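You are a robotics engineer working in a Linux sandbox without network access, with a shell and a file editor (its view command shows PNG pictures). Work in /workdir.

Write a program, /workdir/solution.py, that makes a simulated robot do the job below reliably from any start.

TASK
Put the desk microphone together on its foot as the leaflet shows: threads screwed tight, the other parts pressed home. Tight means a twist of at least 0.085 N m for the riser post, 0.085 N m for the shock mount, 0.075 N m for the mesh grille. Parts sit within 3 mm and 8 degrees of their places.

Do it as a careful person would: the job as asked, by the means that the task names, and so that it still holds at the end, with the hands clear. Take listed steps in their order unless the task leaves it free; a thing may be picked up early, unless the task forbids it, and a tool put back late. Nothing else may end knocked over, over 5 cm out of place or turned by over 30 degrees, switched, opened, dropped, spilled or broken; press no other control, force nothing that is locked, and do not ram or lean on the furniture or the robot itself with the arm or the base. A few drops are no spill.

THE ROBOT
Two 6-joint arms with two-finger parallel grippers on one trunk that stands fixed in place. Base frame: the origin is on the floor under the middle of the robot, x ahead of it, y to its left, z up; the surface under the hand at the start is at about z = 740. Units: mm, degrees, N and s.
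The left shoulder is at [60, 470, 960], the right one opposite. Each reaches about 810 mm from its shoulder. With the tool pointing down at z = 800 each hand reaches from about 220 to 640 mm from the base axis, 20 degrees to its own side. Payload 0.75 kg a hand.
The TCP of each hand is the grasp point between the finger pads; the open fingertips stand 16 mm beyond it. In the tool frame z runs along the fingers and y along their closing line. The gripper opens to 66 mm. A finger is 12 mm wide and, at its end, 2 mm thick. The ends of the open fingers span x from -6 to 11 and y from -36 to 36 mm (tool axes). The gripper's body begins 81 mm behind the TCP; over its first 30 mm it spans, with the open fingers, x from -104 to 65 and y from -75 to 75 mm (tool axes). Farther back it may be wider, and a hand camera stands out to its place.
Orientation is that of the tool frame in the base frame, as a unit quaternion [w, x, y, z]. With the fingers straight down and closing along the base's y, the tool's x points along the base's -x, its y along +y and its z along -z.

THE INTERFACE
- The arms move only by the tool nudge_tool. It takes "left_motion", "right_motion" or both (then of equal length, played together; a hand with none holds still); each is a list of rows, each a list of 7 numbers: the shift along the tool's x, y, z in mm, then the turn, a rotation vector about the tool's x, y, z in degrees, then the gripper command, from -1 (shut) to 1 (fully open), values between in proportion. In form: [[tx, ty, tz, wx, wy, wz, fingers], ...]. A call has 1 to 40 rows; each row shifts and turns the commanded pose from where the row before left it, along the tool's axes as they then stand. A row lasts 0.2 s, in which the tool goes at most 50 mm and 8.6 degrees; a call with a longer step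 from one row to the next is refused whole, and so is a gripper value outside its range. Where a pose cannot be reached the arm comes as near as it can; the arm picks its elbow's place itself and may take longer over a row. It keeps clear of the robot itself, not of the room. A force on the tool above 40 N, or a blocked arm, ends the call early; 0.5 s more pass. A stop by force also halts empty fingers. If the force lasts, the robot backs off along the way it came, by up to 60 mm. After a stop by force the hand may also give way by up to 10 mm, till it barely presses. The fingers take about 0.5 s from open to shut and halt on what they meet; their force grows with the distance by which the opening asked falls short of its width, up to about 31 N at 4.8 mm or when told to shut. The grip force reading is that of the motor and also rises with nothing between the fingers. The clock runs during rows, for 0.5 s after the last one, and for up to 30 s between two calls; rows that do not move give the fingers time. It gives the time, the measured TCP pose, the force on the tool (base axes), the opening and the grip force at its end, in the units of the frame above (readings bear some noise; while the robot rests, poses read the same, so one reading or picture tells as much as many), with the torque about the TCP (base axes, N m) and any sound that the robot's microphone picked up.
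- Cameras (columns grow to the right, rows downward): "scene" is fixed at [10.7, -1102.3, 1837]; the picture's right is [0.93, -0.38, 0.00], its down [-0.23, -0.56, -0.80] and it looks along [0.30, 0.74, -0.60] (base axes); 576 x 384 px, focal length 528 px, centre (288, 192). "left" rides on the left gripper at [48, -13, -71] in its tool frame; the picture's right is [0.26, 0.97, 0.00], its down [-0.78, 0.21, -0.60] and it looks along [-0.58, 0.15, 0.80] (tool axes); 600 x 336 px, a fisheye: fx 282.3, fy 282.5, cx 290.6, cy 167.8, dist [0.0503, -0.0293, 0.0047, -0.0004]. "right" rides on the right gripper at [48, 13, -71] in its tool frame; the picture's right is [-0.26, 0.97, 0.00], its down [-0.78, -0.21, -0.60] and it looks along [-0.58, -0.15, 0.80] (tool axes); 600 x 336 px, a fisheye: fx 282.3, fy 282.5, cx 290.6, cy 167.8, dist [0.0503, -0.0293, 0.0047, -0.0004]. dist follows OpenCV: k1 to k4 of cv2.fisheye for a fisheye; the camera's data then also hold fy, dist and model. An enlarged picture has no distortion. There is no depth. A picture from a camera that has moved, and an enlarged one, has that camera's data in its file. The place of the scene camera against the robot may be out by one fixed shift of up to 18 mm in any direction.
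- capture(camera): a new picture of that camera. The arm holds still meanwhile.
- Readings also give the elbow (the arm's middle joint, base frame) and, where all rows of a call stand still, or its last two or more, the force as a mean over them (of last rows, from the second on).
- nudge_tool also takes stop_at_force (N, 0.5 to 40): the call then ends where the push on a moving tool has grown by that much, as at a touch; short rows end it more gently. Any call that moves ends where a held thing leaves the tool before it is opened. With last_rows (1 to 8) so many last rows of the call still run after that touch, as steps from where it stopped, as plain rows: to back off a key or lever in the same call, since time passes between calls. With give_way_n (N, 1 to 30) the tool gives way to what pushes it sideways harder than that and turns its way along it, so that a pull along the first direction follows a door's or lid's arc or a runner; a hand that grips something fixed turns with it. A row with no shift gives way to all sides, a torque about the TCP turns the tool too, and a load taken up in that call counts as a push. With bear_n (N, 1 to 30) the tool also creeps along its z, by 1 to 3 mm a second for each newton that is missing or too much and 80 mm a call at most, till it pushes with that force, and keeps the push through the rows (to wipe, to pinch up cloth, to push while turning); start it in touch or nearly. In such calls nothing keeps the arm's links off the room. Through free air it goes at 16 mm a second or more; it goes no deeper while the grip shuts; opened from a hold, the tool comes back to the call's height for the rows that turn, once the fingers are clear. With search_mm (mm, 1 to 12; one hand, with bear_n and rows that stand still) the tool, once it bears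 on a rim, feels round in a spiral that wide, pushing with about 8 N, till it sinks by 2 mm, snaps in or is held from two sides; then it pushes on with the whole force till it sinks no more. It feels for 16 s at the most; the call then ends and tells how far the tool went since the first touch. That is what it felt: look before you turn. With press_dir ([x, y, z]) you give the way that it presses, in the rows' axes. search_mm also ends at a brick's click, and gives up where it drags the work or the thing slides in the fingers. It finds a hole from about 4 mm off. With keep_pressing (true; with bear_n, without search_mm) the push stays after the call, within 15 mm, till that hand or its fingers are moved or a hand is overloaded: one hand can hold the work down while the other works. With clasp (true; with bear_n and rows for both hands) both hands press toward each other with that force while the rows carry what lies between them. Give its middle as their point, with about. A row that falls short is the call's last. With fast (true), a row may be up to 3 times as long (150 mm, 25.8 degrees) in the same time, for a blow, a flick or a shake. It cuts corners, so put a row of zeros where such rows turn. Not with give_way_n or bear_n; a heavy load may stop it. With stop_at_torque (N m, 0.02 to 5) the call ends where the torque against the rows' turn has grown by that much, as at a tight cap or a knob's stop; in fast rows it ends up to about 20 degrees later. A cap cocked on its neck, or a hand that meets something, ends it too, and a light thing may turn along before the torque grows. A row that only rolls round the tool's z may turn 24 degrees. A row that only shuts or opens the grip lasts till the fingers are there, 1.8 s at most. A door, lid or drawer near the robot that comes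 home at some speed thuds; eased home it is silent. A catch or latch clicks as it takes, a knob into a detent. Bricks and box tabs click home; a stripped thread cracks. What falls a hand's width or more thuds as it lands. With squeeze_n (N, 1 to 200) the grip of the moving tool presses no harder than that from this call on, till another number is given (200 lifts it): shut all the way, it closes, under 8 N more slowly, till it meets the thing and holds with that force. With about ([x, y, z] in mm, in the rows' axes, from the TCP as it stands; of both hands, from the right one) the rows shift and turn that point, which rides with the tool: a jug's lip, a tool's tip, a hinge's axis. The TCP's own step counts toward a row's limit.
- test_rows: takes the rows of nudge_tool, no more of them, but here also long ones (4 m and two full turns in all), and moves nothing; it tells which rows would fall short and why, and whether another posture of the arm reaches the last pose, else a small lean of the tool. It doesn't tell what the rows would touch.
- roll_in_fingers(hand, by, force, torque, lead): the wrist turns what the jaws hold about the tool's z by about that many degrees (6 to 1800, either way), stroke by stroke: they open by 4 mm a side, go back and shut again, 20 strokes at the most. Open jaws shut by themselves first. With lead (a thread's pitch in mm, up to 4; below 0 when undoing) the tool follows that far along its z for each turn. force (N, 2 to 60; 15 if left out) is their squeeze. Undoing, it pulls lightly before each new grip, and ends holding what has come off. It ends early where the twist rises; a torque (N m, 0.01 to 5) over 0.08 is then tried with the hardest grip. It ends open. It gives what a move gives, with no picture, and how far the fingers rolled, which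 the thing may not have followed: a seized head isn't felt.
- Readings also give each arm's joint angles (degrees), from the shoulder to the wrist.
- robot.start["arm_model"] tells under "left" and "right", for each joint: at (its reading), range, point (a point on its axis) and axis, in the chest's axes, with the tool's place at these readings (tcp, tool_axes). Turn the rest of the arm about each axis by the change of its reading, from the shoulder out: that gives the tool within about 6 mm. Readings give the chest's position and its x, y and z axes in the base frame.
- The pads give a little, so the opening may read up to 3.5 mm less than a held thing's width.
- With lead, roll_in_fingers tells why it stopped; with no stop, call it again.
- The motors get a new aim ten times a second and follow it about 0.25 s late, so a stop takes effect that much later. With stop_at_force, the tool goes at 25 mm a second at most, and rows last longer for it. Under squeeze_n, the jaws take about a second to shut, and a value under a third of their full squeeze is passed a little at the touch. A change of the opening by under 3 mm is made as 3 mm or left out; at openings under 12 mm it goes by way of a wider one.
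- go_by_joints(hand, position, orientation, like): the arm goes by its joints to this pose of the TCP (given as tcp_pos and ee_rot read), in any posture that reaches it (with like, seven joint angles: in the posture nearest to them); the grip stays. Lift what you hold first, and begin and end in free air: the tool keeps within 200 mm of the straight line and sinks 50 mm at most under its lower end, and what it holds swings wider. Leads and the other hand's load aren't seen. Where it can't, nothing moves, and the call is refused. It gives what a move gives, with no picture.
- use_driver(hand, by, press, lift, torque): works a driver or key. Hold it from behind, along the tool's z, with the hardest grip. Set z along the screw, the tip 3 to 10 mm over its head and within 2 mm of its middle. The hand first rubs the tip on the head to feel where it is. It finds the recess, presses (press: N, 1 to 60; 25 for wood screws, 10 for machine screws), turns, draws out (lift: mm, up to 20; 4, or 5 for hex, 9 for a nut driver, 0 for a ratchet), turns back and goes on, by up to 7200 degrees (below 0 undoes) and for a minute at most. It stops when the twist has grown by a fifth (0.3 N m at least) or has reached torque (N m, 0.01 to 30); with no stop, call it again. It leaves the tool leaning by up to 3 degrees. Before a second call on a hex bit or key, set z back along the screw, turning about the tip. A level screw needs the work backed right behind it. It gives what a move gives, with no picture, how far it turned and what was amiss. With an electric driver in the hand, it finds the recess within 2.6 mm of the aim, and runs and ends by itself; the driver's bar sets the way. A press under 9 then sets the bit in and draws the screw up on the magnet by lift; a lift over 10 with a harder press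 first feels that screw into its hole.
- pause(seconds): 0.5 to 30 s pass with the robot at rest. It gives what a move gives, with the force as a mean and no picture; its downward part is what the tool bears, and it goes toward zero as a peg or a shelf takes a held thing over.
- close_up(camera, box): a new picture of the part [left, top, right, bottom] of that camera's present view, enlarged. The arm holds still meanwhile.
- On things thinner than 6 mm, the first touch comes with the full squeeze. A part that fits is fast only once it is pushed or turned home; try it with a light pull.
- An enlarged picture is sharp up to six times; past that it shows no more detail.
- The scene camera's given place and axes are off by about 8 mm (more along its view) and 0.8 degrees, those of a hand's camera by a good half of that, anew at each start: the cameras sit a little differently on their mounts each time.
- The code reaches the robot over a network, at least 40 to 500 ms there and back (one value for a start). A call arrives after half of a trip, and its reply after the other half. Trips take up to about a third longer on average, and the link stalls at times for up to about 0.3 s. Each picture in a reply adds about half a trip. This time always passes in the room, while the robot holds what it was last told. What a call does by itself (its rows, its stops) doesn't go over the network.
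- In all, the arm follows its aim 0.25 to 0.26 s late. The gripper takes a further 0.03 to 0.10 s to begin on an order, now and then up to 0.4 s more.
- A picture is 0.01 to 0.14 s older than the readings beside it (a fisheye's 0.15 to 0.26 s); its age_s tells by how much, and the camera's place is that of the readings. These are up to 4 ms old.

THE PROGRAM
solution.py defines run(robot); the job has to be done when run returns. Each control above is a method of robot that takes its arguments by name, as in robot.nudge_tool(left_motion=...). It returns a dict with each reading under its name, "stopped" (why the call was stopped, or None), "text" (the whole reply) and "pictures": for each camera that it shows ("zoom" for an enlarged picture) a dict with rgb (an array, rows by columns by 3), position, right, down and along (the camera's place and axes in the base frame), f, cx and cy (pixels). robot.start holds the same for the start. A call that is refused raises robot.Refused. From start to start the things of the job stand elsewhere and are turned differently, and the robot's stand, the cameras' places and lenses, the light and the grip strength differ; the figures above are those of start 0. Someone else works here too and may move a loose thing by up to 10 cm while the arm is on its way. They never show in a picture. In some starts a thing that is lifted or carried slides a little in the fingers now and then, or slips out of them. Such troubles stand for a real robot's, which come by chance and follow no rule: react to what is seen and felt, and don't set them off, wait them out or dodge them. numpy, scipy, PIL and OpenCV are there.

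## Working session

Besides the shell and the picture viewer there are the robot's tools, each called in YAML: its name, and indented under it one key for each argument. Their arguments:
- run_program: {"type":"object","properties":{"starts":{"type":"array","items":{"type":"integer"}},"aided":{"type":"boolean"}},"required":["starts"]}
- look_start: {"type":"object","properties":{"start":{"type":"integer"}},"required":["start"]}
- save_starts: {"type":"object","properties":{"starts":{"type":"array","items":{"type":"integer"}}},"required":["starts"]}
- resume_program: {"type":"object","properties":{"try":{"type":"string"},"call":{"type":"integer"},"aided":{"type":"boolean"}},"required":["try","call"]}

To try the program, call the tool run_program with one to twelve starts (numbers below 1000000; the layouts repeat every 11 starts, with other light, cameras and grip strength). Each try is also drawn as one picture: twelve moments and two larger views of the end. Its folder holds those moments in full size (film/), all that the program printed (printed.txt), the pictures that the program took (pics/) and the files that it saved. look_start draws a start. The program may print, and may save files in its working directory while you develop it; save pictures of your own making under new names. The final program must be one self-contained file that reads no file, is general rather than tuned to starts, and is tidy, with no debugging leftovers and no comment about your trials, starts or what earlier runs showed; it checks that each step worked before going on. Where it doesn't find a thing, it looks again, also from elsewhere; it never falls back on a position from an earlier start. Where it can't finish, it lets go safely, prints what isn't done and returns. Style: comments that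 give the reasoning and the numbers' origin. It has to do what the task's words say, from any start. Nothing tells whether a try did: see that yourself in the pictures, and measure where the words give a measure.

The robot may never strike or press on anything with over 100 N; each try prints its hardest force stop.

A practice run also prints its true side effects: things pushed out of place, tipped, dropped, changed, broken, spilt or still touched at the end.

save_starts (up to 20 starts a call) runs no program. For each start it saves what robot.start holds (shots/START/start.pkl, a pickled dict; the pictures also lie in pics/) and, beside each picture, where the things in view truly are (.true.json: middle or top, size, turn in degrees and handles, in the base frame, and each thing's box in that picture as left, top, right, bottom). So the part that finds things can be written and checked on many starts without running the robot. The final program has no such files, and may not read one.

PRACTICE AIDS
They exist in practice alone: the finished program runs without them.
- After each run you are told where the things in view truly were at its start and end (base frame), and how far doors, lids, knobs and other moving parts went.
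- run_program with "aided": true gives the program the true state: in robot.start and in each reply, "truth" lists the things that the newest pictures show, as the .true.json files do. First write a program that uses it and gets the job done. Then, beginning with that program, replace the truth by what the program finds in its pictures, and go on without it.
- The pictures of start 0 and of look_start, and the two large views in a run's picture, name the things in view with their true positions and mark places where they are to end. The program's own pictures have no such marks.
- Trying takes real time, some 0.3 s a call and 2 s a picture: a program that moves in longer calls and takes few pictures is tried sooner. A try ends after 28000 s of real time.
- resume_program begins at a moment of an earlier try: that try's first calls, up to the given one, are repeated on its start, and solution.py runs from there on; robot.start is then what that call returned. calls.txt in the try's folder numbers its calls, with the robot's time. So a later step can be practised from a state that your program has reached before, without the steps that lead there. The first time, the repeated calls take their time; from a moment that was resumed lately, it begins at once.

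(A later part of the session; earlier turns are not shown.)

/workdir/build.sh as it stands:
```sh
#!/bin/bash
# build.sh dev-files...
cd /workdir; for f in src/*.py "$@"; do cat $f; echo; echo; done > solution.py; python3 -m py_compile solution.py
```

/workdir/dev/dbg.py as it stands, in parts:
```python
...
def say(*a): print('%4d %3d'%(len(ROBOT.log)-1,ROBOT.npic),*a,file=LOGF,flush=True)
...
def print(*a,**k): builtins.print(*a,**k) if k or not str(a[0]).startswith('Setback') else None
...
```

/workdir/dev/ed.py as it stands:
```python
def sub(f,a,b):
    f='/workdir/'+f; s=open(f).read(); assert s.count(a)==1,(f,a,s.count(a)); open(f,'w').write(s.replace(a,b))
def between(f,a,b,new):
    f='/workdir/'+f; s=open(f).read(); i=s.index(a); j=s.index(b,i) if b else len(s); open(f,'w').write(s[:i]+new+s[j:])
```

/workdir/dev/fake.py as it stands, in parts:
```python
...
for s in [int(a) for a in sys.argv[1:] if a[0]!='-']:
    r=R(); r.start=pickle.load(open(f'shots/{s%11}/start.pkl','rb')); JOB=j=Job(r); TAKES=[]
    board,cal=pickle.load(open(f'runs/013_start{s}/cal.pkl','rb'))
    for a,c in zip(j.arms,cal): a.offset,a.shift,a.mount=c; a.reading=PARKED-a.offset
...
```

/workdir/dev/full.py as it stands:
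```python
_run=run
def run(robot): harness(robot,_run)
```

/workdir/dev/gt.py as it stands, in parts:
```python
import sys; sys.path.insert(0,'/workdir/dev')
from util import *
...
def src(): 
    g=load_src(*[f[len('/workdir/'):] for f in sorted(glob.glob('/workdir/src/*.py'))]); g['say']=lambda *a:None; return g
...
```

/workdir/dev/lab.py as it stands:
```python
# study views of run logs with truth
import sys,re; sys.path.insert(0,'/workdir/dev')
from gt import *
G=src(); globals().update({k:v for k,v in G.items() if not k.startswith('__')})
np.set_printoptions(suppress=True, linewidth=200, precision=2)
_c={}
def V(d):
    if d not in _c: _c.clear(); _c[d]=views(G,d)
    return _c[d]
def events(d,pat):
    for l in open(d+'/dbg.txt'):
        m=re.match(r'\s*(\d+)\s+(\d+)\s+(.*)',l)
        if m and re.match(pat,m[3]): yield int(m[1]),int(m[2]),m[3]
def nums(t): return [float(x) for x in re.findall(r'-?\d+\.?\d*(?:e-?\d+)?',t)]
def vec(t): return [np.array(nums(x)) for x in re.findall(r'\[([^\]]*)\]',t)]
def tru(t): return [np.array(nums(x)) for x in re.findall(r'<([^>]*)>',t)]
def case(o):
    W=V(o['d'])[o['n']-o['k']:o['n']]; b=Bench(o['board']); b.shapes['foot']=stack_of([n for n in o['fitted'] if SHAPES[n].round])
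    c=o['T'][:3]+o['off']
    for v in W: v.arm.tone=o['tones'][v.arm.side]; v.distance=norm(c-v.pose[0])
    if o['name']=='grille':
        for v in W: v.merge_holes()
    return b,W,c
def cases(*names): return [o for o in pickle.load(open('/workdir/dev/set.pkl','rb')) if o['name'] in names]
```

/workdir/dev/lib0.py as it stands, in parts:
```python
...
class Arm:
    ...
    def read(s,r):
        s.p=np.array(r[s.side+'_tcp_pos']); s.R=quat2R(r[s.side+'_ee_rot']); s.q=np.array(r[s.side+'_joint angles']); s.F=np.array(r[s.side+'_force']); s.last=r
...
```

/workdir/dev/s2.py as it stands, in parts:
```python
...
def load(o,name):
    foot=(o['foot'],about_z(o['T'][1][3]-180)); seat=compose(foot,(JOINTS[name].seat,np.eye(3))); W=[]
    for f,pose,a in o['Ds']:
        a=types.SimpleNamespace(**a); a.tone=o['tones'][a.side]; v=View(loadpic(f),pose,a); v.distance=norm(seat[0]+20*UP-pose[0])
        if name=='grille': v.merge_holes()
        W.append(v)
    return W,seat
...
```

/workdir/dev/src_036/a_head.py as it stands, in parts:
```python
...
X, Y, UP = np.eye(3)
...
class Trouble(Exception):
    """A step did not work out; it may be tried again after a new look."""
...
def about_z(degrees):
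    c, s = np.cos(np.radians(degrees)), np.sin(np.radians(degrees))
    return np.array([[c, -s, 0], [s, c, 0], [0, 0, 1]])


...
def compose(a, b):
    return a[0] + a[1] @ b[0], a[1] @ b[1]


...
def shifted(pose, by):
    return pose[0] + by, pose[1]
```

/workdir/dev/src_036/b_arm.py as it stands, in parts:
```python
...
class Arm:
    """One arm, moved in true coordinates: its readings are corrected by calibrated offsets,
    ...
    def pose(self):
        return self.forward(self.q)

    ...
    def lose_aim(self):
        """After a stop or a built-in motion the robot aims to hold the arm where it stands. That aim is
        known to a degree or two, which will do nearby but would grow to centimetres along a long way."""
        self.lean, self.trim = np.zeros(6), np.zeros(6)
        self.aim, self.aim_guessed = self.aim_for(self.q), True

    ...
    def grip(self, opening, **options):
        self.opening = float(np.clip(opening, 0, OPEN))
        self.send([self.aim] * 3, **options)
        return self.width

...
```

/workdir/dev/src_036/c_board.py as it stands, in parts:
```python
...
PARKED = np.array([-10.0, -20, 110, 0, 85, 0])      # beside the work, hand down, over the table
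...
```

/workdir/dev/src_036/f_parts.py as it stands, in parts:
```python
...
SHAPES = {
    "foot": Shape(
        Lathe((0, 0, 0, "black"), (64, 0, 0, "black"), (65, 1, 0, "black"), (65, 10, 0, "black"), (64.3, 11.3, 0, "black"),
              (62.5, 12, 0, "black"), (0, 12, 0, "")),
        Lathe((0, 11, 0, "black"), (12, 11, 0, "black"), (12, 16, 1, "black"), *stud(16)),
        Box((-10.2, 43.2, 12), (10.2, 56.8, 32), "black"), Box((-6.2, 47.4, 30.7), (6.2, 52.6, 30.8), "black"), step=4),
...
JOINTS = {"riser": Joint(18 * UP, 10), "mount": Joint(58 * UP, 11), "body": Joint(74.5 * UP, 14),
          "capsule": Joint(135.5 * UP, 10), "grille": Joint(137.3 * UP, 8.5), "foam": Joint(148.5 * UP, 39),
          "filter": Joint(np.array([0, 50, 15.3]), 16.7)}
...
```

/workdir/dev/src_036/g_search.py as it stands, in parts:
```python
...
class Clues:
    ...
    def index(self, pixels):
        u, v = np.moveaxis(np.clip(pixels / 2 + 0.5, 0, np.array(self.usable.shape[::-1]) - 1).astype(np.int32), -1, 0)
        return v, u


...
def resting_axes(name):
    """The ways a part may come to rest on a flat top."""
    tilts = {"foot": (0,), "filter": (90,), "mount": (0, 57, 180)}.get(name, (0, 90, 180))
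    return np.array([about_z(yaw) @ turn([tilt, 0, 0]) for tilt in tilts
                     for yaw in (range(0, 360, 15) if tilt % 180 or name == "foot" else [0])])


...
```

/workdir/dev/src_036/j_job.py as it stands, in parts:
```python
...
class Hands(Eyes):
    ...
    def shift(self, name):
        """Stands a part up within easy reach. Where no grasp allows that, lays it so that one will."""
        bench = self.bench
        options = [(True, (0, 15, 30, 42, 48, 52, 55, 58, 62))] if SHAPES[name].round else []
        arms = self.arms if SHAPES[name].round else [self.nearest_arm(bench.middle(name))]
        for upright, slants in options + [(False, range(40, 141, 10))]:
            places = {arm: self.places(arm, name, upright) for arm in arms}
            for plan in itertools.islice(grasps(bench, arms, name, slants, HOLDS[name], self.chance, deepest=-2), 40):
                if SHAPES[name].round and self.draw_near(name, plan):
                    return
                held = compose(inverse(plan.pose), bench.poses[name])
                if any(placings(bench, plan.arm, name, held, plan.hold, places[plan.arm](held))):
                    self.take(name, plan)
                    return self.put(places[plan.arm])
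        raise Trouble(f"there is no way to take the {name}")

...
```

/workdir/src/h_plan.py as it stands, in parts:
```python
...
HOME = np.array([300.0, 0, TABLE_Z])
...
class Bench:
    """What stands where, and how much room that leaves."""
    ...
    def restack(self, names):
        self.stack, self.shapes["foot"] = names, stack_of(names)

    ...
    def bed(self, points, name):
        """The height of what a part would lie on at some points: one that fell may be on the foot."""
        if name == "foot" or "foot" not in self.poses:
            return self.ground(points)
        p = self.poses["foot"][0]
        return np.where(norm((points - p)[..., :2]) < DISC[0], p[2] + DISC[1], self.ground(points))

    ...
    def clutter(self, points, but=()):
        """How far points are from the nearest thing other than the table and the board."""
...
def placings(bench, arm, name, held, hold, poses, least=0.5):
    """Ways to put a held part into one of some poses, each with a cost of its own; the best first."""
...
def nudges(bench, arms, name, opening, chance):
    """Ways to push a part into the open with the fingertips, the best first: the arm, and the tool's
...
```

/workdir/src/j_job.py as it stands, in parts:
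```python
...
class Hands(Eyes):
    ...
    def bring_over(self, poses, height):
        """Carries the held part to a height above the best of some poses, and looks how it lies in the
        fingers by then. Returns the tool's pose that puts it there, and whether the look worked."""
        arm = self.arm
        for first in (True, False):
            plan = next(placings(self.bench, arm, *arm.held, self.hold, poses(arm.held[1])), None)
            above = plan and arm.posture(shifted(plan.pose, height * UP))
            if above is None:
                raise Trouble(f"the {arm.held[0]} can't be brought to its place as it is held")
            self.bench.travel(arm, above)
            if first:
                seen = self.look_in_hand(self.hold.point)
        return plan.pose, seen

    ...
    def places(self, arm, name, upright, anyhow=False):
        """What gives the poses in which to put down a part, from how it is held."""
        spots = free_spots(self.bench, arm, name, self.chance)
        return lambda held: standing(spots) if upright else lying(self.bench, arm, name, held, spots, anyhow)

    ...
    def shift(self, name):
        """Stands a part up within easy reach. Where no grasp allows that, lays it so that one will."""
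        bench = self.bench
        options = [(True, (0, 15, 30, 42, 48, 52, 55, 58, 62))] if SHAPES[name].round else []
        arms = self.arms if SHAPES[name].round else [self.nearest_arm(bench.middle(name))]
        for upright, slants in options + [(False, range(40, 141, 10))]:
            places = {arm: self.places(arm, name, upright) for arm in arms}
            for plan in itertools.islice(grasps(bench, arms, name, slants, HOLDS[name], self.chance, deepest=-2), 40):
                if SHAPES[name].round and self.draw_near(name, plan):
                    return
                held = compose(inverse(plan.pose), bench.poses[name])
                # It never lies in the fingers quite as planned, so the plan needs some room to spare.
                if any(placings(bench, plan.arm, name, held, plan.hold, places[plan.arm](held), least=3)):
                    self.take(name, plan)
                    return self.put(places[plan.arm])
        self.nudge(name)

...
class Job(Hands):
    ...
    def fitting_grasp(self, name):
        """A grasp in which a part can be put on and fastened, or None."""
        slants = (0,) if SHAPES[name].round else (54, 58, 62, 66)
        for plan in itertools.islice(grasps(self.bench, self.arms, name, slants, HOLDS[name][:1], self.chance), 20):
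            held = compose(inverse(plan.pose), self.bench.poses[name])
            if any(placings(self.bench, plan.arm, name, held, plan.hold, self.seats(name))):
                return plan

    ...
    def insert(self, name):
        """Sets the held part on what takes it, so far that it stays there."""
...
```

```bash
cd /workdir; python3 - <<'E'
exec(open('/workdir/dev/ed.py').read())
sub('src/j_job.py','''                # It never lies in the fingers quite as planned, so the plan needs some room to spare.
                if any(placings(bench, plan.arm, name, held, plan.hold, places[plan.arm](held), least=3)):''','''                if any(placings(bench, plan.arm, name, held, plan.hold, places[plan.arm](held))):''')
sub('src/j_job.py','''            plan = next(placings(self.bench, arm, *arm.held, self.hold, poses(arm.held[1])), None)
''','''            # A part never lies in the fingers quite as planned; that may use up some of the arm's margin.
            plan = next((plan for least in (0.5, -2.5)
                         for plan in placings(self.bench, arm, *arm.held, self.hold, poses(arm.held[1]), least)), None)
''')
E
cat > dev/mc.py <<'E'
# how often is a part that fell near the foot without a grasp, and does a nudge help?
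import sys,time; sys.path.insert(0,'/workdir/dev')
from gt import *
G=src(); globals().update({k:v for k,v in G.items() if not k.startswith('__')})
s=11; 
class R:
    class Refused(Exception): pass
r=R(); r.start=pickle.load(open(f'shots/{s%11}/start.pkl','rb')); j=Job(r)
board,cal=pickle.load(open(f'runs/013_start{s}/cal.pkl','rb'))
for a,c in zip(j.arms,cal): a.offset,a.shift,a.mount=c; a.reading=PARKED-a.offset
rng=np.random.default_rng(1)
class Took(Exception): pass
def take(s,*a): raise Took
Job.take=take; Job.draw_near=lambda *a:False; Job.nudge=lambda *a:None
def can(name):
    if j.fitting_grasp(name): return True
    try: j.shift(name)
    except Took: return True
    return False
for name in sys.argv[1:]:
    b=j.bench=Bench(board); b.restack(list(JOINTS)[:list(JOINTS).index(name)]); b.poses={'foot':(HOME,about_z(-58-90))}
    n=0; out=''; t0=time.time()
    while n<14:
        ax=resting_axes(name); Rr=ax[rng.integers(len(ax))]; c=HOME+about_z(rng.uniform(0,360))@X*rng.uniform(20,100)
        pts=(SHAPES[name].hull-SHAPES[name].middle)@Rr.T+c; up=(b.bed(pts,name)-pts[:,2]).max(); pts+=up*UP; c=c+up*UP
        b.poses.pop(name,None)
        if b.clutter(pts+0.7*UP).min()<0 or np.ptp(b.bed(pts[pts[:,2]<pts[:,2].min()+3],name))>0 or b.bed(c,name)<pts[:,2].min()-1.5: continue
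        n+=1; b.poses[name]=(c-Rr@SHAPES[name].middle,Rr); k=0
        while not can(name):
            w=next(nudges(b,j.arms,name,6,j.chance),None); k+=1
            if w is None or k>3: k='X(%d)%s'%(k,(c-HOME).round()); break
            P=shifted(b.poses[name],0.8*(w[2][0]-w[1][0])); pts=SHAPES[name].hull@P[1].T+P[0]; b.poses[name]=shifted(P,(b.bed(pts,name)-pts[:,2]).max()*UP)
        out+=' %s'%k
    print(name,'%.0fs'%(time.time()-t0),out,flush=True)
E
(timeout 550 python3 dev/mc.py riser capsule body > /tmp/f1.txt 2>&1 & timeout 550 python3 dev/mc.py grille mount foam > /tmp/f2.txt 2>&1; wait); cat /tmp/f1.txt /tmp/f2.txt
```

```text
riser 128s  0 0 0 0 0 0 0 0 0 X(4)[15. 69. 30.] 0 1 0 0
capsule 59s  0 0 0 0 0 0 X(1)[-81.  37.  13.] 0 X(1)[-34. -10.  25.] 0 0 0 0 0
body 68s  0 0 0 0 0 0 0 0 0 0 0 0 0 0
grille 81s  0 0 0 0 0 0 0 0 0 0 0 0 X(1)[-81.  37.  20.] 0
mount 10s  0 0 0 0 0 0 0 0 0 0 0 0 0 0
foam 88s  X(2)[-70. -55.  27.] 1 0 0 1 0 0 0 0 0 0 0 0 0
```

```bash
cd /workdir; timeout 500 python3 dev/slips.py 025 026 027 036 2>&1 | cut -c1-200
```

```text
025_start24 take#11 grille dt 5.3 calls 2 moved [ 13.   6. 112.] toolz [ 0.5  0.3 -0.8] w 0.0 from [ 507. -168.  768.] by [83. 34.  5.] thud
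025_start31 take#3 mount dt 73.9 calls 34 moved [-168.   74.   25.] toolz [-0.1  0.1 -1. ] w 0.0 from [512. 106. 767.] by [-131.   32.   58.] None
026_start37 take#1 riser dt 2.5 calls 1 moved [-1.  1. 28.] toolz [ 0.5 -0.  -0.9] w 0.0 from [534.  83. 758.] by [0. 1. 0.] None
026_start41 take#6 body dt 6.2 calls 2 moved [-7.  0. 60.] toolz [-0.6  0.1 -0.8] w 0.0 from [342. 173. 759.] by [-69. -62.   0.] None
027_start45 take#12 filter dt 10.6 calls 2 moved [-156. -206.  109.] toolz [-0.1 -0.6 -0.8] w 0.0 from [643. -48. 765.] by [-181. -189.  -16.] None
027_start46 take#1 riser dt 2.7 calls 1 moved [ 0. -2. 33.] toolz [ 0.1  0.  -1. ] w 0.0 from [456. -25. 758.] by [-5.  2.  0.] None
027_start46 take#6 body dt 2.7 calls 1 moved [-1. -0. 34.] toolz [ 0.5 -0.3 -0.8] w 0.0 from [668.  90. 767.] by [76.  1. -8.] None
027_start48 take#1 riser dt 5.0 calls 2 moved [ 16.   3. 126.] toolz [ 0.5 -0.1 -0.8] w 0.0 from [534.  85. 758.] by [  5. -45.   0.] None
027_start48 take#5 body dt 4.5 calls 2 moved [-24.   4.  28.] toolz [ 0.4 -0.6 -0.7] w 0.0 from [675. 109. 767.] by [38.  5. -8.] None
027_start54 take#1 riser dt 2.5 calls 1 moved [ 1.  2. 33.] toolz [ 0.5  0.1 -0.9] w 0.0 from [490. 131. 758.] by [2. 0. 0.] None
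027_start54 take#2 riser dt 2.6 calls 1 moved [ 2.  2. 37.] toolz [ 0.5  0.2 -0.8] w 0.0 from [493. 130. 758.] by [0. 0. 0.] None
036_start60 take#3 mount dt 5.3 calls 2 moved [ -63. -134.   57.] toolz [ 0.  0. -1.] w 0.0 from [472. 256. 767.] by [-58. -69.  -6.] None
036_start62 take#2 riser dt 16.3 calls 9 moved [ -55. -194.   61.] toolz [-0. -0. -1.] w 0.0 from [365. 178. 766.] by [ -96. -256.  -12.] None
036_start62 take#5 riser dt 6.6 calls 2 moved [-98. 290. 133.] toolz [ 0.1  0.1 -1. ] w 0.0 from [ 437. -301.  766.] by [-41. 295. -16.] None
036_start62 take#14 grille dt 32.1 calls 10 moved [-44.  89.  26.] toolz [-0.3 -0.2 -0.9] w 0.0 from [ 455. -330.  760.] by [-14. 133.   5.] None
```

```bash
cd /workdir; cat > dev/stress.py <<'E'
# development only: lets parts fall on purpose, to practise the recovery
MAX_SETBACKS=8
_send=Arm.send; _take=Job.take; FALL={'rows':None,'left':4,'rng':None}
def take(s,name,plan):
    if FALL['rng'] is None: FALL['rng']=np.random.default_rng(int(abs(ROBOT.start['left_tcp_pos'][0]*100+ROBOT.start['right_force'][0]*10)))
    g=FALL['rng']; FALL['rows']=None
    _take(s,name,plan)
    fitting=(plan.pose[1][2,2]<-0.98 and SHAPES[name].round) or name=='filter'
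    if FALL['left'] and g.random()<(0.35 if fitting else 0.1): FALL['rows']=int(g.integers(5,48 if fitting else 25))
def send(s,aims,**o):
    if not s.held or FALL['rows'] is None or o: return _send(s,aims,**o)
    if len(aims)<FALL['rows']:
        FALL['rows']-=len(aims); return _send(s,aims,**o)
    _send(s,aims[:max(1,FALL['rows'])],**o); FALL['rows']=None; FALL['left']-=1
    was=s.opening; say('FALL',s.held[0],compose(s.pose,s.held[1])[0]); s.grip(s.width+12); s.grip(was); s.events+='left the tool'; s.lose_aim()
    raise Trouble('let fall')
Arm.send=send; Job.take=take
E
./build.sh dev/log.py dev/dbg.py dev/stress.py dev/full.py
```

```text
(no output)
```

run_program:
  starts: [68,69,70,71,72,73,74,75,76,77,78,79]
  aided: true

```text
start 68: the program ran to its end; ended at 1938 s after 824 calls; force stops 1, the hardest at 40 N; side effects: none; picture: runs/037_start68/film.png
truly, at the start (base frame, mm): stand foot middle [459.0, 90.0, 764.0], turned -1.0 degrees; riser post middle [455.0, -24.0, 758.0], turned 121.0 degrees; shock mount middle [533.0, 266.0, 767.0], turned 129.0 degrees; microphone body middle [667.0, 90.0, 767.0], turned -180.0 degrees; microphone capsule middle [567.0, 67.0, 763.0], turned 174.0 degrees; mesh grille middle [507.0, -168.0, 768.0], turned -68.0 degrees; foam windscreen middle [423.0, -139.0, 775.0], turned -111.0 degrees; pop filter middle [643.0, -48.0, 765.0], turned 0.0 degrees; beige project board middle [565.0, 70.0, 750.0], turned -90.0 degrees
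truly, at the end (base frame, mm): stand foot middle [297.0, -11.0, 756.0], turned 31.0 degrees; riser post middle [297.0, -11.0, 784.0], turned 86.0 degrees; shock mount middle [297.0, -11.0, 817.0], turned 61.0 degrees; microphone body middle [297.0, -11.0, 849.0], turned -69.0 degrees; microphone capsule middle [293.0, -19.0, 896.0], turned 96.0 degrees; mesh grille middle [522.0, -176.0, 768.0], turned -158.0 degrees; foam windscreen middle [423.0, -138.0, 775.0], turned -111.0 degrees; pop filter middle [643.0, -48.0, 765.0], turned 0.0 degrees
Not done: capsule, grille, foam, filter.

start 69: the program ran to its end; ended at 2265 s after 977 calls; force stops 0; side effects: none; picture: runs/037_start69/film.png
truly, at the start (base frame, mm): stand foot middle [426.0, 118.0, 764.0], turned -172.0 degrees; riser post middle [512.0, 345.0, 758.0], turned -1.0 degrees; shock mount middle [397.0, 320.0, 767.0], turned 151.0 degrees; microphone body middle [619.0, 302.0, 767.0], turned 151.0 degrees; microphone capsule middle [503.0, 244.0, 763.0], turned 85.0 degrees; mesh grille middle [334.0, 19.0, 760.0], turned -156.0 degrees; foam windscreen middle [505.0, -43.0, 778.0], turned 19.0 degrees; pop filter middle [591.0, 7.0, 765.0], turned -1.0 degrees; beige project board middle [515.0, 126.0, 750.0], turned -91.0 degrees
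truly, at the end (base frame, mm): stand foot middle [310.0, 0.0, 756.0], turned 24.0 degrees; riser post middle [310.0, 0.0, 784.0], turned 67.0 degrees; shock mount middle [310.0, 0.0, 817.0], turned 76.0 degrees; microphone body middle [310.0, 0.0, 849.0], turned 159.0 degrees; mesh grille middle [310.0, 0.0, 903.0], turned 53.0 degrees; foam windscreen middle [310.0, 0.0, 919.0], turned 52.0 degrees; pop filter middle [330.0, -46.0, 853.0], turned -157.0 degrees
The microphone is put together.

start 70: the program ran to its end; ended at 2694 s after 1070 calls; force stops 0; side effects: none; picture: runs/037_start70/film.png
truly, at the start (base frame, mm): stand foot middle [477.0, -87.0, 764.0], turned 75.0 degrees; riser post middle [534.0, 84.0, 758.0], turned -94.0 degrees; shock mount middle [450.0, 187.0, 767.0], turned 104.0 degrees; microphone body middle [676.0, 109.0, 767.0], turned -146.0 degrees; microphone capsule middle [547.0, 248.0, 753.0], turned -30.0 degrees; mesh grille middle [374.0, -345.0, 760.0], turned -47.0 degrees; foam windscreen middle [539.0, -245.0, 778.0], turned -79.0 degrees; pop filter middle [643.0, -148.0, 765.0], turned 0.0 degrees; beige project board middle [565.0, -30.0, 750.0], turned -90.0 degrees
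truly, at the end (base frame, mm): stand foot middle [312.0, 8.0, 756.0], turned 32.0 degrees; riser post middle [312.0, 8.0, 784.0], turned 7.0 degrees; shock mount middle [312.0, 8.0, 817.0], turned -147.0 degrees; microphone body middle [312.0, 8.0, 849.0], turned 7.0 degrees; microphone capsule middle [311.0, 8.0, 890.0], turned -18.0 degrees; mesh grille middle [312.0, 8.0, 903.0], turned -113.0 degrees; foam windscreen middle [312.0, 8.0, 919.0], turned -57.0 degrees; pop filter middle [339.0, -35.0, 853.0], turned -149.0 degrees; teal t-shirt middle [580.0, 720.0, 742.0], its own corners (two of the hem, then the upper outer ends) [[213.0, 969.0, 742.0], [213.0, 471.0, 742.0], [762.0, 358.0, 741.0], [762.0, 1082.0, 741.0]], the middle of its top edge [893.0, 720.0, 742.0], 100% lying open
The microphone is put together.

start 71: the program ran to its end; ended at 3113 s after 1272 calls; force stops 0; side effects: none; picture: runs/037_start71/film.png
truly, at the start (base frame, mm): stand foot middle [429.0, 42.0, 763.0], turned 140.0 degrees; riser post middle [592.0, 307.0, 758.0], turned -104.0 degrees; shock mount middle [471.0, 256.0, 767.0], turned -42.0 degrees; microphone body middle [664.0, 230.0, 767.0], turned 110.0 degrees; microphone capsule middle [483.0, 177.0, 763.0], turned -126.0 degrees; mesh grille middle [549.0, -122.0, 768.0], turned 115.0 degrees; foam windscreen middle [421.0, -159.0, 775.0], turned 120.0 degrees; pop filter middle [643.0, -48.0, 765.0], turned 0.0 degrees; beige project board middle [565.0, 70.0, 750.0], turned -90.0 degrees
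truly, at the end (base frame, mm): stand foot middle [298.0, 0.0, 756.0], turned 22.0 degrees; riser post middle [298.0, 0.0, 784.0], turned -29.0 degrees; shock mount middle [298.0, 0.0, 817.0], turned -110.0 degrees; microphone body middle [298.0, 0.0, 849.0], turned 10.0 degrees; microphone capsule middle [298.0, 0.0, 890.0], turned 172.0 degrees; mesh grille middle [298.0, 0.0, 903.0], turned 83.0 degrees; foam windscreen middle [298.0, 0.0, 919.0], turned 168.0 degrees; pop filter middle [228.0, -10.0, 746.0], turned -160.0 degrees
Not done: filter.

start 72: the program ran to its end; ended at 1316 s after 545 calls; force stops 0; side effects: none; picture: runs/037_start72/film.png
truly, at the start (base frame, mm): stand foot middle [442.0, 11.0, 763.0], turned -5.0 degrees; riser post middle [520.0, -171.0, 758.0], turned 107.0 degrees; shock mount middle [483.0, 160.0, 767.0], turned 145.0 degrees; microphone body middle [644.0, 7.0, 767.0], turned -147.0 degrees; microphone capsule middle [577.0, -209.0, 763.0], turned -11.0 degrees; mesh grille middle [447.0, -274.0, 768.0], turned 120.0 degrees; foam windscreen middle [541.0, -337.0, 770.0], turned -153.0 degrees; pop filter middle [650.0, -176.0, 765.0], turned -1.0 degrees; beige project board middle [574.0, -57.0, 750.0], turned -91.0 degrees; microphone leaflet middle [833.0, -188.0, 873.0], turned -87.0 degrees
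truly, at the end (base frame, mm): stand foot middle [313.0, 3.0, 756.0], turned 35.0 degrees; riser post middle [318.0, 8.0, 790.0], turned -45.0 degrees; shock mount middle [482.0, 160.0, 767.0], turned 145.0 degrees; microphone body middle [643.0, 7.0, 767.0], turned -147.0 degrees; microphone capsule middle [577.0, -209.0, 763.0], turned -11.0 degrees; mesh grille middle [447.0, -274.0, 768.0], turned 120.0 degrees; foam windscreen middle [541.0, -337.0, 770.0], turned -153.0 degrees; pop filter middle [650.0, -176.0, 765.0], turned -1.0 degrees; teal t-shirt middle [580.0, 670.0, 742.0], its own corners (two of the hem, then the upper outer ends) [[213.0, 919.0, 742.0], [213.0, 421.0, 742.0], [763.0, 308.0, 741.0], [762.0, 1032.0, 741.0]], the middle of its top edge [893.0, 670.0, 742.0], 100% lying open
Not done: riser, mount, body, capsule, grille, foam, filter.

start 73: the program ran to its end; ended at 789 s after 341 calls; force stops 1, the hardest at 40 N; side effects: guest grille is still touched; picture: runs/037_start73/film.png
truly, at the start (base frame, mm): stand foot middle [455.0, 66.0, 764.0], turned 87.0 degrees; riser post middle [348.0, 164.0, 750.0], turned -24.0 degrees; shock mount middle [448.0, 290.0, 767.0], turned -63.0 degrees; microphone body middle [675.0, 132.0, 767.0], turned -91.0 degrees; microphone capsule middle [576.0, 279.0, 763.0], turned -39.0 degrees; mesh grille middle [446.0, -146.0, 768.0], turned 31.0 degrees; foam windscreen middle [551.0, -77.0, 778.0], turned -153.0 degrees; pop filter middle [643.0, -48.0, 765.0], turned 0.0 degrees; beige project board middle [565.0, 70.0, 750.0], turned -90.0 degrees
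truly, at the end (base frame, mm): stand foot middle [302.0, 2.0, 756.0], turned 38.0 degrees; riser post middle [127.0, -125.0, 56.0], turned 170.0 degrees; shock mount middle [448.0, 290.0, 767.0], turned -63.0 degrees; microphone body middle [675.0, 132.0, 767.0], turned -91.0 degrees; microphone capsule middle [576.0, 279.0, 763.0], turned -39.0 degrees; mesh grille middle [316.0, -521.0, 1041.0], turned 122.0 degrees; foam windscreen middle [551.0, -77.0, 778.0], turned -153.0 degrees; pop filter middle [643.0, -48.0, 765.0], turned 0.0 degrees
Not done: riser, mount, body, capsule, grille, foam, filter.

start 74: the program ran to its end; ended at 1967 s after 818 calls; force stops 0; side effects: none; picture: runs/037_start74/film.png
truly, at the start (base frame, mm): stand foot middle [389.0, 137.0, 764.0], turned 81.0 degrees; riser post middle [305.0, 332.0, 750.0], turned -175.0 degrees; shock mount middle [526.0, 196.0, 767.0], turned -69.0 degrees; microphone body middle [535.0, 295.0, 767.0], turned -107.0 degrees; microphone capsule middle [394.0, 24.0, 763.0], turned 95.0 degrees; mesh grille middle [453.0, 0.0, 774.0], turned -90.0 degrees; foam windscreen middle [401.0, -147.0, 775.0], turned -141.0 degrees; pop filter middle [593.0, 2.0, 765.0], turned 0.0 degrees; beige project board middle [515.0, 120.0, 750.0], turned -90.0 degrees
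truly, at the end (base frame, mm): stand foot middle [301.0, 4.0, 756.0], turned 28.0 degrees; riser post middle [301.0, 4.0, 784.0], turned -142.0 degrees; shock mount middle [301.0, 4.0, 817.0], turned -59.0 degrees; microphone body middle [302.0, 4.0, 851.0], turned 62.0 degrees; microphone capsule middle [333.0, 252.0, 755.0], turned 122.0 degrees; mesh grille middle [453.0, 0.0, 774.0], turned -90.0 degrees; foam windscreen middle [401.0, -147.0, 775.0], turned -141.0 degrees; pop filter middle [593.0, 2.0, 765.0], turned 0.0 degrees
Not done: body, capsule, grille, foam, filter.

start 75: the program ran to its end; ended at 1924 s after 815 calls; force stops 0; side effects: none; picture: runs/037_start75/film.png
truly, at the start (base frame, mm): stand foot middle [493.0, -50.0, 764.0], turned 180.0 degrees; riser post middle [481.0, 56.0, 758.0], turned -172.0 degrees; shock mount middle [564.0, 189.0, 767.0], turned -93.0 degrees; microphone body middle [680.0, 183.0, 767.0], turned 101.0 degrees; microphone capsule middle [482.0, 233.0, 755.0], turned -156.0 degrees; mesh grille middle [490.0, -182.0, 768.0], turned 83.0 degrees; foam windscreen middle [491.0, -292.0, 776.0], turned 162.0 degrees; pop filter middle [643.0, -148.0, 765.0], turned 0.0 degrees; beige project board middle [565.0, -30.0, 750.0], turned -90.0 degrees
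truly, at the end (base frame, mm): stand foot middle [295.0, -12.0, 756.0], turned 46.0 degrees; riser post middle [295.0, -12.0, 784.0], turned 137.0 degrees; shock mount middle [295.0, -12.0, 817.0], turned -180.0 degrees; microphone body middle [295.0, -12.0, 849.0], turned -2.0 degrees; microphone capsule middle [295.0, -12.0, 890.0], turned 34.0 degrees; mesh grille middle [295.0, -12.0, 903.0], turned -108.0 degrees; foam windscreen middle [295.0, -12.0, 919.0], turned 128.0 degrees; pop filter middle [332.0, -47.0, 853.0], turned -137.0 degrees
The microphone is put together.

start 76: the program ran to its end; ended at 2174 s after 962 calls; force stops 0; side effects: none; picture: runs/037_start76/film.png
truly, at the start (base frame, mm): stand foot middle [529.0, -27.0, 764.0], turned -91.0 degrees; riser post middle [489.0, 131.0, 758.0], turned 111.0 degrees; shock mount middle [510.0, 216.0, 767.0], turned -111.0 degrees; microphone body middle [592.0, 183.0, 767.0], turned -78.0 degrees; microphone capsule middle [426.0, -140.0, 753.0], turned 90.0 degrees; mesh grille middle [522.0, -170.0, 768.0], turned -92.0 degrees; foam windscreen middle [487.0, -254.0, 778.0], turned -111.0 degrees; pop filter middle [645.0, -147.0, 765.0], turned -1.0 degrees; beige project board middle [569.0, -28.0, 750.0], turned -91.0 degrees
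truly, at the end (base frame, mm): stand foot middle [312.0, 2.0, 756.0], turned 29.0 degrees; riser post middle [312.0, 2.0, 784.0], turned -120.0 degrees; shock mount middle [312.0, 2.0, 817.0], turned -137.0 degrees; microphone body middle [312.0, 2.0, 849.0], turned -101.0 degrees; microphone capsule middle [312.0, 2.0, 890.0], turned 82.0 degrees; mesh grille middle [312.0, 2.0, 903.0], turned -151.0 degrees; foam windscreen middle [312.0, 2.0, 919.0], turned 179.0 degrees; pop filter middle [337.0, -43.0, 853.0], turned -151.0 degrees; teal t-shirt middle [580.0, 720.0, 742.0], its own corners (two of the hem, then the upper outer ends) [[213.0, 969.0, 742.0], [213.0, 471.0, 742.0], [763.0, 358.0, 741.0], [762.0, 1082.0, 741.0]], the middle of its top edge [893.0, 720.0, 742.0], 100% lying open
The microphone is put together.

start 77: the program ran to its end; ended at 2190 s after 932 calls; force stops 0; side effects: none; picture: runs/037_start77/film.png
truly, at the start (base frame, mm): stand foot middle [525.0, 70.0, 764.0], turned -90.0 degrees; riser post middle [427.0, -121.0, 755.0], turned -179.0 degrees; shock mount middle [455.0, 341.0, 761.0], turned 71.0 degrees; microphone body middle [642.0, 237.0, 767.0], turned -129.0 degrees; microphone capsule middle [456.0, 190.0, 763.0], turned -116.0 degrees; mesh grille middle [477.0, -60.0, 768.0], turned -115.0 degrees; foam windscreen middle [473.0, -178.0, 778.0], turned 180.0 degrees; pop filter middle [643.0, -48.0, 765.0], turned 0.0 degrees; beige project board middle [565.0, 70.0, 750.0], turned -90.0 degrees
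truly, at the end (base frame, mm): stand foot middle [302.0, 2.0, 756.0], turned 32.0 degrees; riser post middle [302.0, 2.0, 784.0], turned -39.0 degrees; shock mount middle [302.0, 2.0, 817.0], turned 87.0 degrees; microphone body middle [302.0, 2.0, 849.0], turned -113.0 degrees; microphone capsule middle [302.0, 2.0, 890.0], turned 120.0 degrees; mesh grille middle [302.0, 2.0, 903.0], turned -77.0 degrees; foam windscreen middle [302.0, 2.0, 919.0], turned 84.0 degrees; pop filter middle [696.0, -37.0, 756.0], turned -176.0 degrees
Not done: filter.

start 78: the program ran to its end; ended at 2317 s after 989 calls; force stops 1, the hardest at 40 N; side effects: none; picture: runs/037_start78/film.png
truly, at the start (base frame, mm): stand foot middle [479.0, 67.0, 764.0], turned 167.0 degrees; riser post middle [643.0, 329.0, 755.0], turned 89.0 degrees; shock mount middle [445.0, 281.0, 767.0], turned 41.0 degrees; microphone body middle [635.0, 201.0, 767.0], turned -167.0 degrees; microphone capsule middle [564.0, -105.0, 763.0], turned -13.0 degrees; mesh grille middle [367.0, -90.0, 760.0], turned 87.0 degrees; foam windscreen middle [535.0, -195.0, 775.0], turned -104.0 degrees; pop filter middle [643.0, -48.0, 765.0], turned 0.0 degrees; beige project board middle [565.0, 70.0, 750.0], turned -90.0 degrees
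truly, at the end (base frame, mm): stand foot middle [288.0, 20.0, 756.0], turned 133.0 degrees; riser post middle [288.0, 20.0, 784.0], turned 58.0 degrees; shock mount middle [288.0, 20.0, 817.0], turned 100.0 degrees; microphone body middle [288.0, 20.0, 849.0], turned 115.0 degrees; mesh grille middle [288.0, 20.0, 903.0], turned -79.0 degrees; foam windscreen middle [288.0, 20.0, 919.0], turned -23.0 degrees; pop filter middle [325.0, 54.0, 853.0], turned -47.0 degrees
The microphone is put together.

start 79: the program ran to its end; ended at 2255 s after 996 calls; force stops 0; side effects: none; picture: runs/037_start79/film.png
truly, at the start (base frame, mm): stand foot middle [459.0, 90.0, 764.0], turned -1.0 degrees; riser post middle [455.0, -24.0, 758.0], turned 121.0 degrees; shock mount middle [533.0, 266.0, 767.0], turned 129.0 degrees; microphone body middle [667.0, 90.0, 767.0], turned -180.0 degrees; microphone capsule middle [567.0, 67.0, 763.0], turned 174.0 degrees; mesh grille middle [507.0, -168.0, 768.0], turned -68.0 degrees; foam windscreen middle [423.0, -139.0, 775.0], turned -111.0 degrees; pop filter middle [643.0, -48.0, 765.0], turned 0.0 degrees; beige project board middle [565.0, 70.0, 750.0], turned -90.0 degrees
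truly, at the end (base frame, mm): stand foot middle [303.0, 7.0, 756.0], turned 26.0 degrees; riser post middle [303.0, 7.0, 784.0], turned -20.0 degrees; shock mount middle [303.0, 7.0, 817.0], turned -70.0 degrees; microphone body middle [303.0, 7.0, 849.0], turned -19.0 degrees; mesh grille middle [303.0, 7.0, 903.0], turned 68.0 degrees; foam windscreen middle [303.0, 7.0, 919.0], turned -168.0 degrees; pop filter middle [325.0, -39.0, 853.0], turned -155.0 degrees
The microphone is put together.
```

```bash
cd /workdir; for d in runs/037_*; do echo "== $d $(tail -1 $d/dbg.txt | cut -c1-70)"; grep -E "TROUBLE|FALL|nudge" $d/dbg.txt | grep -v "let fall" | cut -c1-140; done
```

```text
== runs/037_start68  824 234 END robot 1938 s, real 3108 s, cpu 299 s
  99  34 FALL riser [ 436.28 -348.68  787.74]
 285  68 TROUBLE the mount is not where it was
 394  86 TROUBLE the body is not where it was
 430  95 TROUBLE the left arm was stopped: stopped in row 16 (left hand): the held thing left the tool; the commanded pose is now the measur
 534 120 TROUBLE the left arm was stopped: stopped in row 1 (left hand): the force on the tool passed its limit at 40 N (the readings are fr
 553 125 FALL capsule [298.57 -11.9  906.48]
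 567 129 TROUBLE the capsule is not to be seen on the microphone
 642 163 TROUBLE the capsule is not to be found
 691 185 TROUBLE the capsule is not to be found
 740 207 TROUBLE the capsule is not to be found
 784 224 TROUBLE the fingers shut to 0.0 mm on the capsule
 803 229 TROUBLE the fingers shut to 36.0 mm on the capsule
 820 234 TROUBLE the fingers shut to 37.2 mm on the capsule
== runs/037_start69  977 229 END robot 2265 s, real 3774 s, cpu 303 s
 131  40 FALL riser [323.89 205.34 804.16]
 175  51 FALL riser [263.75 -30.8  800.07]
 231  68 FALL riser [301.54   0.54 786.86]
 292  92 TROUBLE the riser is not to be seen on the microphone
 333 108 FALL riser [334.57  10.37 796.66]
 347 112 nudge riser left [336.61  -2.71 779.14] [50.  0.  0.] [ 0.  0. -1.]
== runs/037_start70 1070 265 END robot 2693 s, real 4388 s, cpu 337 s
 107  36 TROUBLE the left arm was stopped: stopped in row 6 (left hand): the held thing left the tool; the commanded pose is now the measure
 137  46 FALL riser [536.16 231.01 806.27]
 187  60 FALL riser [436.72 201.33 832.88]
 233  77 TROUBLE the left arm was stopped: stopped in row 9 (left hand): the held thing left the tool; the commanded pose is now the measure
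 253  82 TROUBLE the left arm was stopped: stopped in row 9 (left hand): the held thing left the tool; the commanded pose is now the measure
 315  96 FALL riser [307.07  -1.7  788.43]
 730 180 FALL grille [323.31  12.81 931.54]
 819 212 TROUBLE the right arm was stopped: stopped in row 6 (right hand): the held thing left the tool; the commanded pose is now the measu
== runs/037_start71 1272 398 END robot 3113 s, real 5051 s, cpu 497 s
 156  47 TROUBLE the riser is not where it was
 166  51 TROUBLE the riser is not to be seen on the microphone
 218  75 TROUBLE the riser is not to be found
 296 111 TROUBLE the riser is not to be found
 508 155 FALL body [467.95 244.52 891.36]
 552 166 FALL body [308.97  -7.57 863.33]
 602 188 TROUBLE the body is not to be found
 676 222 TROUBLE the body is not to be found
1111 332 FALL filter [262.3  -66.64 807.65]
1135 341 TROUBLE there is no way to take the filter
1146 345 TROUBLE there is no way to take the filter
1181 361 TROUBLE there is no way to take the filter
1192 365 TROUBLE there is no way to take the filter
1213 374 TROUBLE there is no way to take the filter
1248 390 TROUBLE there is no way to take the filter
1259 394 TROUBLE there is no way to take the filter
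1270 398 TROUBLE there is no way to take the filter
== runs/037_start72  545 224 END robot 1316 s, real 2190 s, cpu 244 s
 155  47 TROUBLE the riser is not where it was
 166  51 TROUBLE the riser is not to be seen on the microphone
 219  76 TROUBLE the riser is not to be found
 298 113 TROUBLE the riser is not to be found
 348 137 TROUBLE the riser is not to be found
 356 140 TROUBLE there is no way to take the riser
 435 176 TROUBLE the riser is not to be found
 491 201 TROUBLE the riser is not to be found
 543 224 TROUBLE the riser is not to be found
== runs/037_start73  341 111 END robot 789 s, real 1497 s, cpu 170 s
 107  36 FALL riser [291.07 135.14 802.47]
 155  49 FALL riser [312.85 -10.06 799.82]
 179  54 TROUBLE the left arm was stopped: stopped in row 5 (left hand): the force on the tool passed its limit at 40 N (the readings are fr
 183  55 FALL riser [306.98  16.91 793.33]
 196  59 TROUBLE the riser is not to be seen on the microphone
 242  81 TROUBLE the riser is not to be found
 299 101 TROUBLE the fingers shut to 0.0 mm on the riser
 318 106 TROUBLE the fingers don't get round the riser
 337 111 TROUBLE the fingers shut to 37.7 mm on the riser
== runs/037_start74  818 283 END robot 1966 s, real 3191 s, cpu 304 s
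  98  34 FALL capsule [335.1  253.33 749.04]
 251  62 FALL mount [319.13  19.42 831.03]
 336  81 TROUBLE the left arm was stopped: out of reach
 427 101 FALL body [299.28  14.52 852.03]
 440 105 TROUBLE the body is not to be seen on the microphone
 486 127 TROUBLE the body is not to be found
 557 161 TROUBLE the body is not to be found
 604 183 TROUBLE the body is not to be found
 651 205 TROUBLE the body is not to be found
 722 239 TROUBLE the body is not to be found
 769 261 TROUBLE the body is not to be found
 816 283 TROUBLE the body is not to be found
== runs/037_start75  815 192 END robot 1924 s, real 3324 s, cpu 256 s
 341  74 FALL body [288.33  -8.13 848.32]
 380  84 FALL capsule [288.47  -7.67 902.9 ]
 394  88 TROUBLE the capsule is not to be seen on the microphone
 569 139 FALL grille [349.58 -99.55 868.72]
 766 179 FALL filter [ 548.41 -276.29  876.48]
== runs/037_start76  962 227 END robot 2174 s, real 3639 s, cpu 309 s
 129  40 FALL riser [341.15  69.18 783.31]
 499 111 FALL grille [ 441.58 -214.89  862.85]
 575 131 FALL grille [328.06   9.4  931.44]
 786 181 FALL foam [266.13  38.54 957.37]
== runs/037_start77  932 235 END robot 2190 s, real 3574 s, cpu 330 s
 400  90 TROUBLE the fingers shut to 0.0 mm on the capsule
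 648 143 FALL foam [346.4  -17.79 991.22]
 769 172 FALL filter [660.59  54.91 927.48]
 784 176 TROUBLE there is no way to take the filter
 795 180 TROUBLE there is no way to take the filter
 830 196 nudge filter right [574.5   10.25 771.65] [ 38.3  -32.14   0.  ] [ 0.56  0.32 -0.77]
 851 203 TROUBLE there is no way to take the filter
 862 207 TROUBLE there is no way to take the filter
 873 211 TROUBLE there is no way to take the filter
 908 227 TROUBLE there is no way to take the filter
 919 231 TROUBLE there is no way to take the filter
 930 235 TROUBLE there is no way to take the filter
== runs/037_start78  989 233 END robot 2317 s, real 3696 s, cpu 380 s
 177  52 FALL riser [358.28 163.   826.95]
 197  57 TROUBLE the left arm was stopped: stopped in row 9 (left hand): the held thing left the tool; the commanded pose is now the measure
 348  86 FALL mount [351.58  24.2  837.05]
 757 168 FALL filter [659.62 -10.34 857.99]
 798 177 FALL filter [298.73 -65.63 791.71]
 824 186 nudge filter right [249.66 -88.22 775.1 ] [38.3  32.14  0.  ] [-0.32  0.56 -0.77]
 841 189 TROUBLE the fingers shut to 0.0 mm on the filter
 883 206 TROUBLE the fingers shut to 0.0 mm on the filter
 903 211 TROUBLE the left arm was stopped: stopped in row 5 (left hand): the force on the tool passed its limit at 40 N (the readings are fr
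== runs/037_start79  996 219 END robot 2255 s, real 3673 s, cpu 313 s
  99  34 FALL riser [ 434.5  -350.15  783.19]
 393  81 TROUBLE the left arm was stopped: stopped in row 8 (left hand): the held thing left the tool; the commanded pose is now the measure
 700 142 FALL foam [289.88  19.17 954.23]
 782 170 FALL foam [380.19 227.7  796.87]
 923 203 FALL filter [ 637.49 -120.48  803.24]
```

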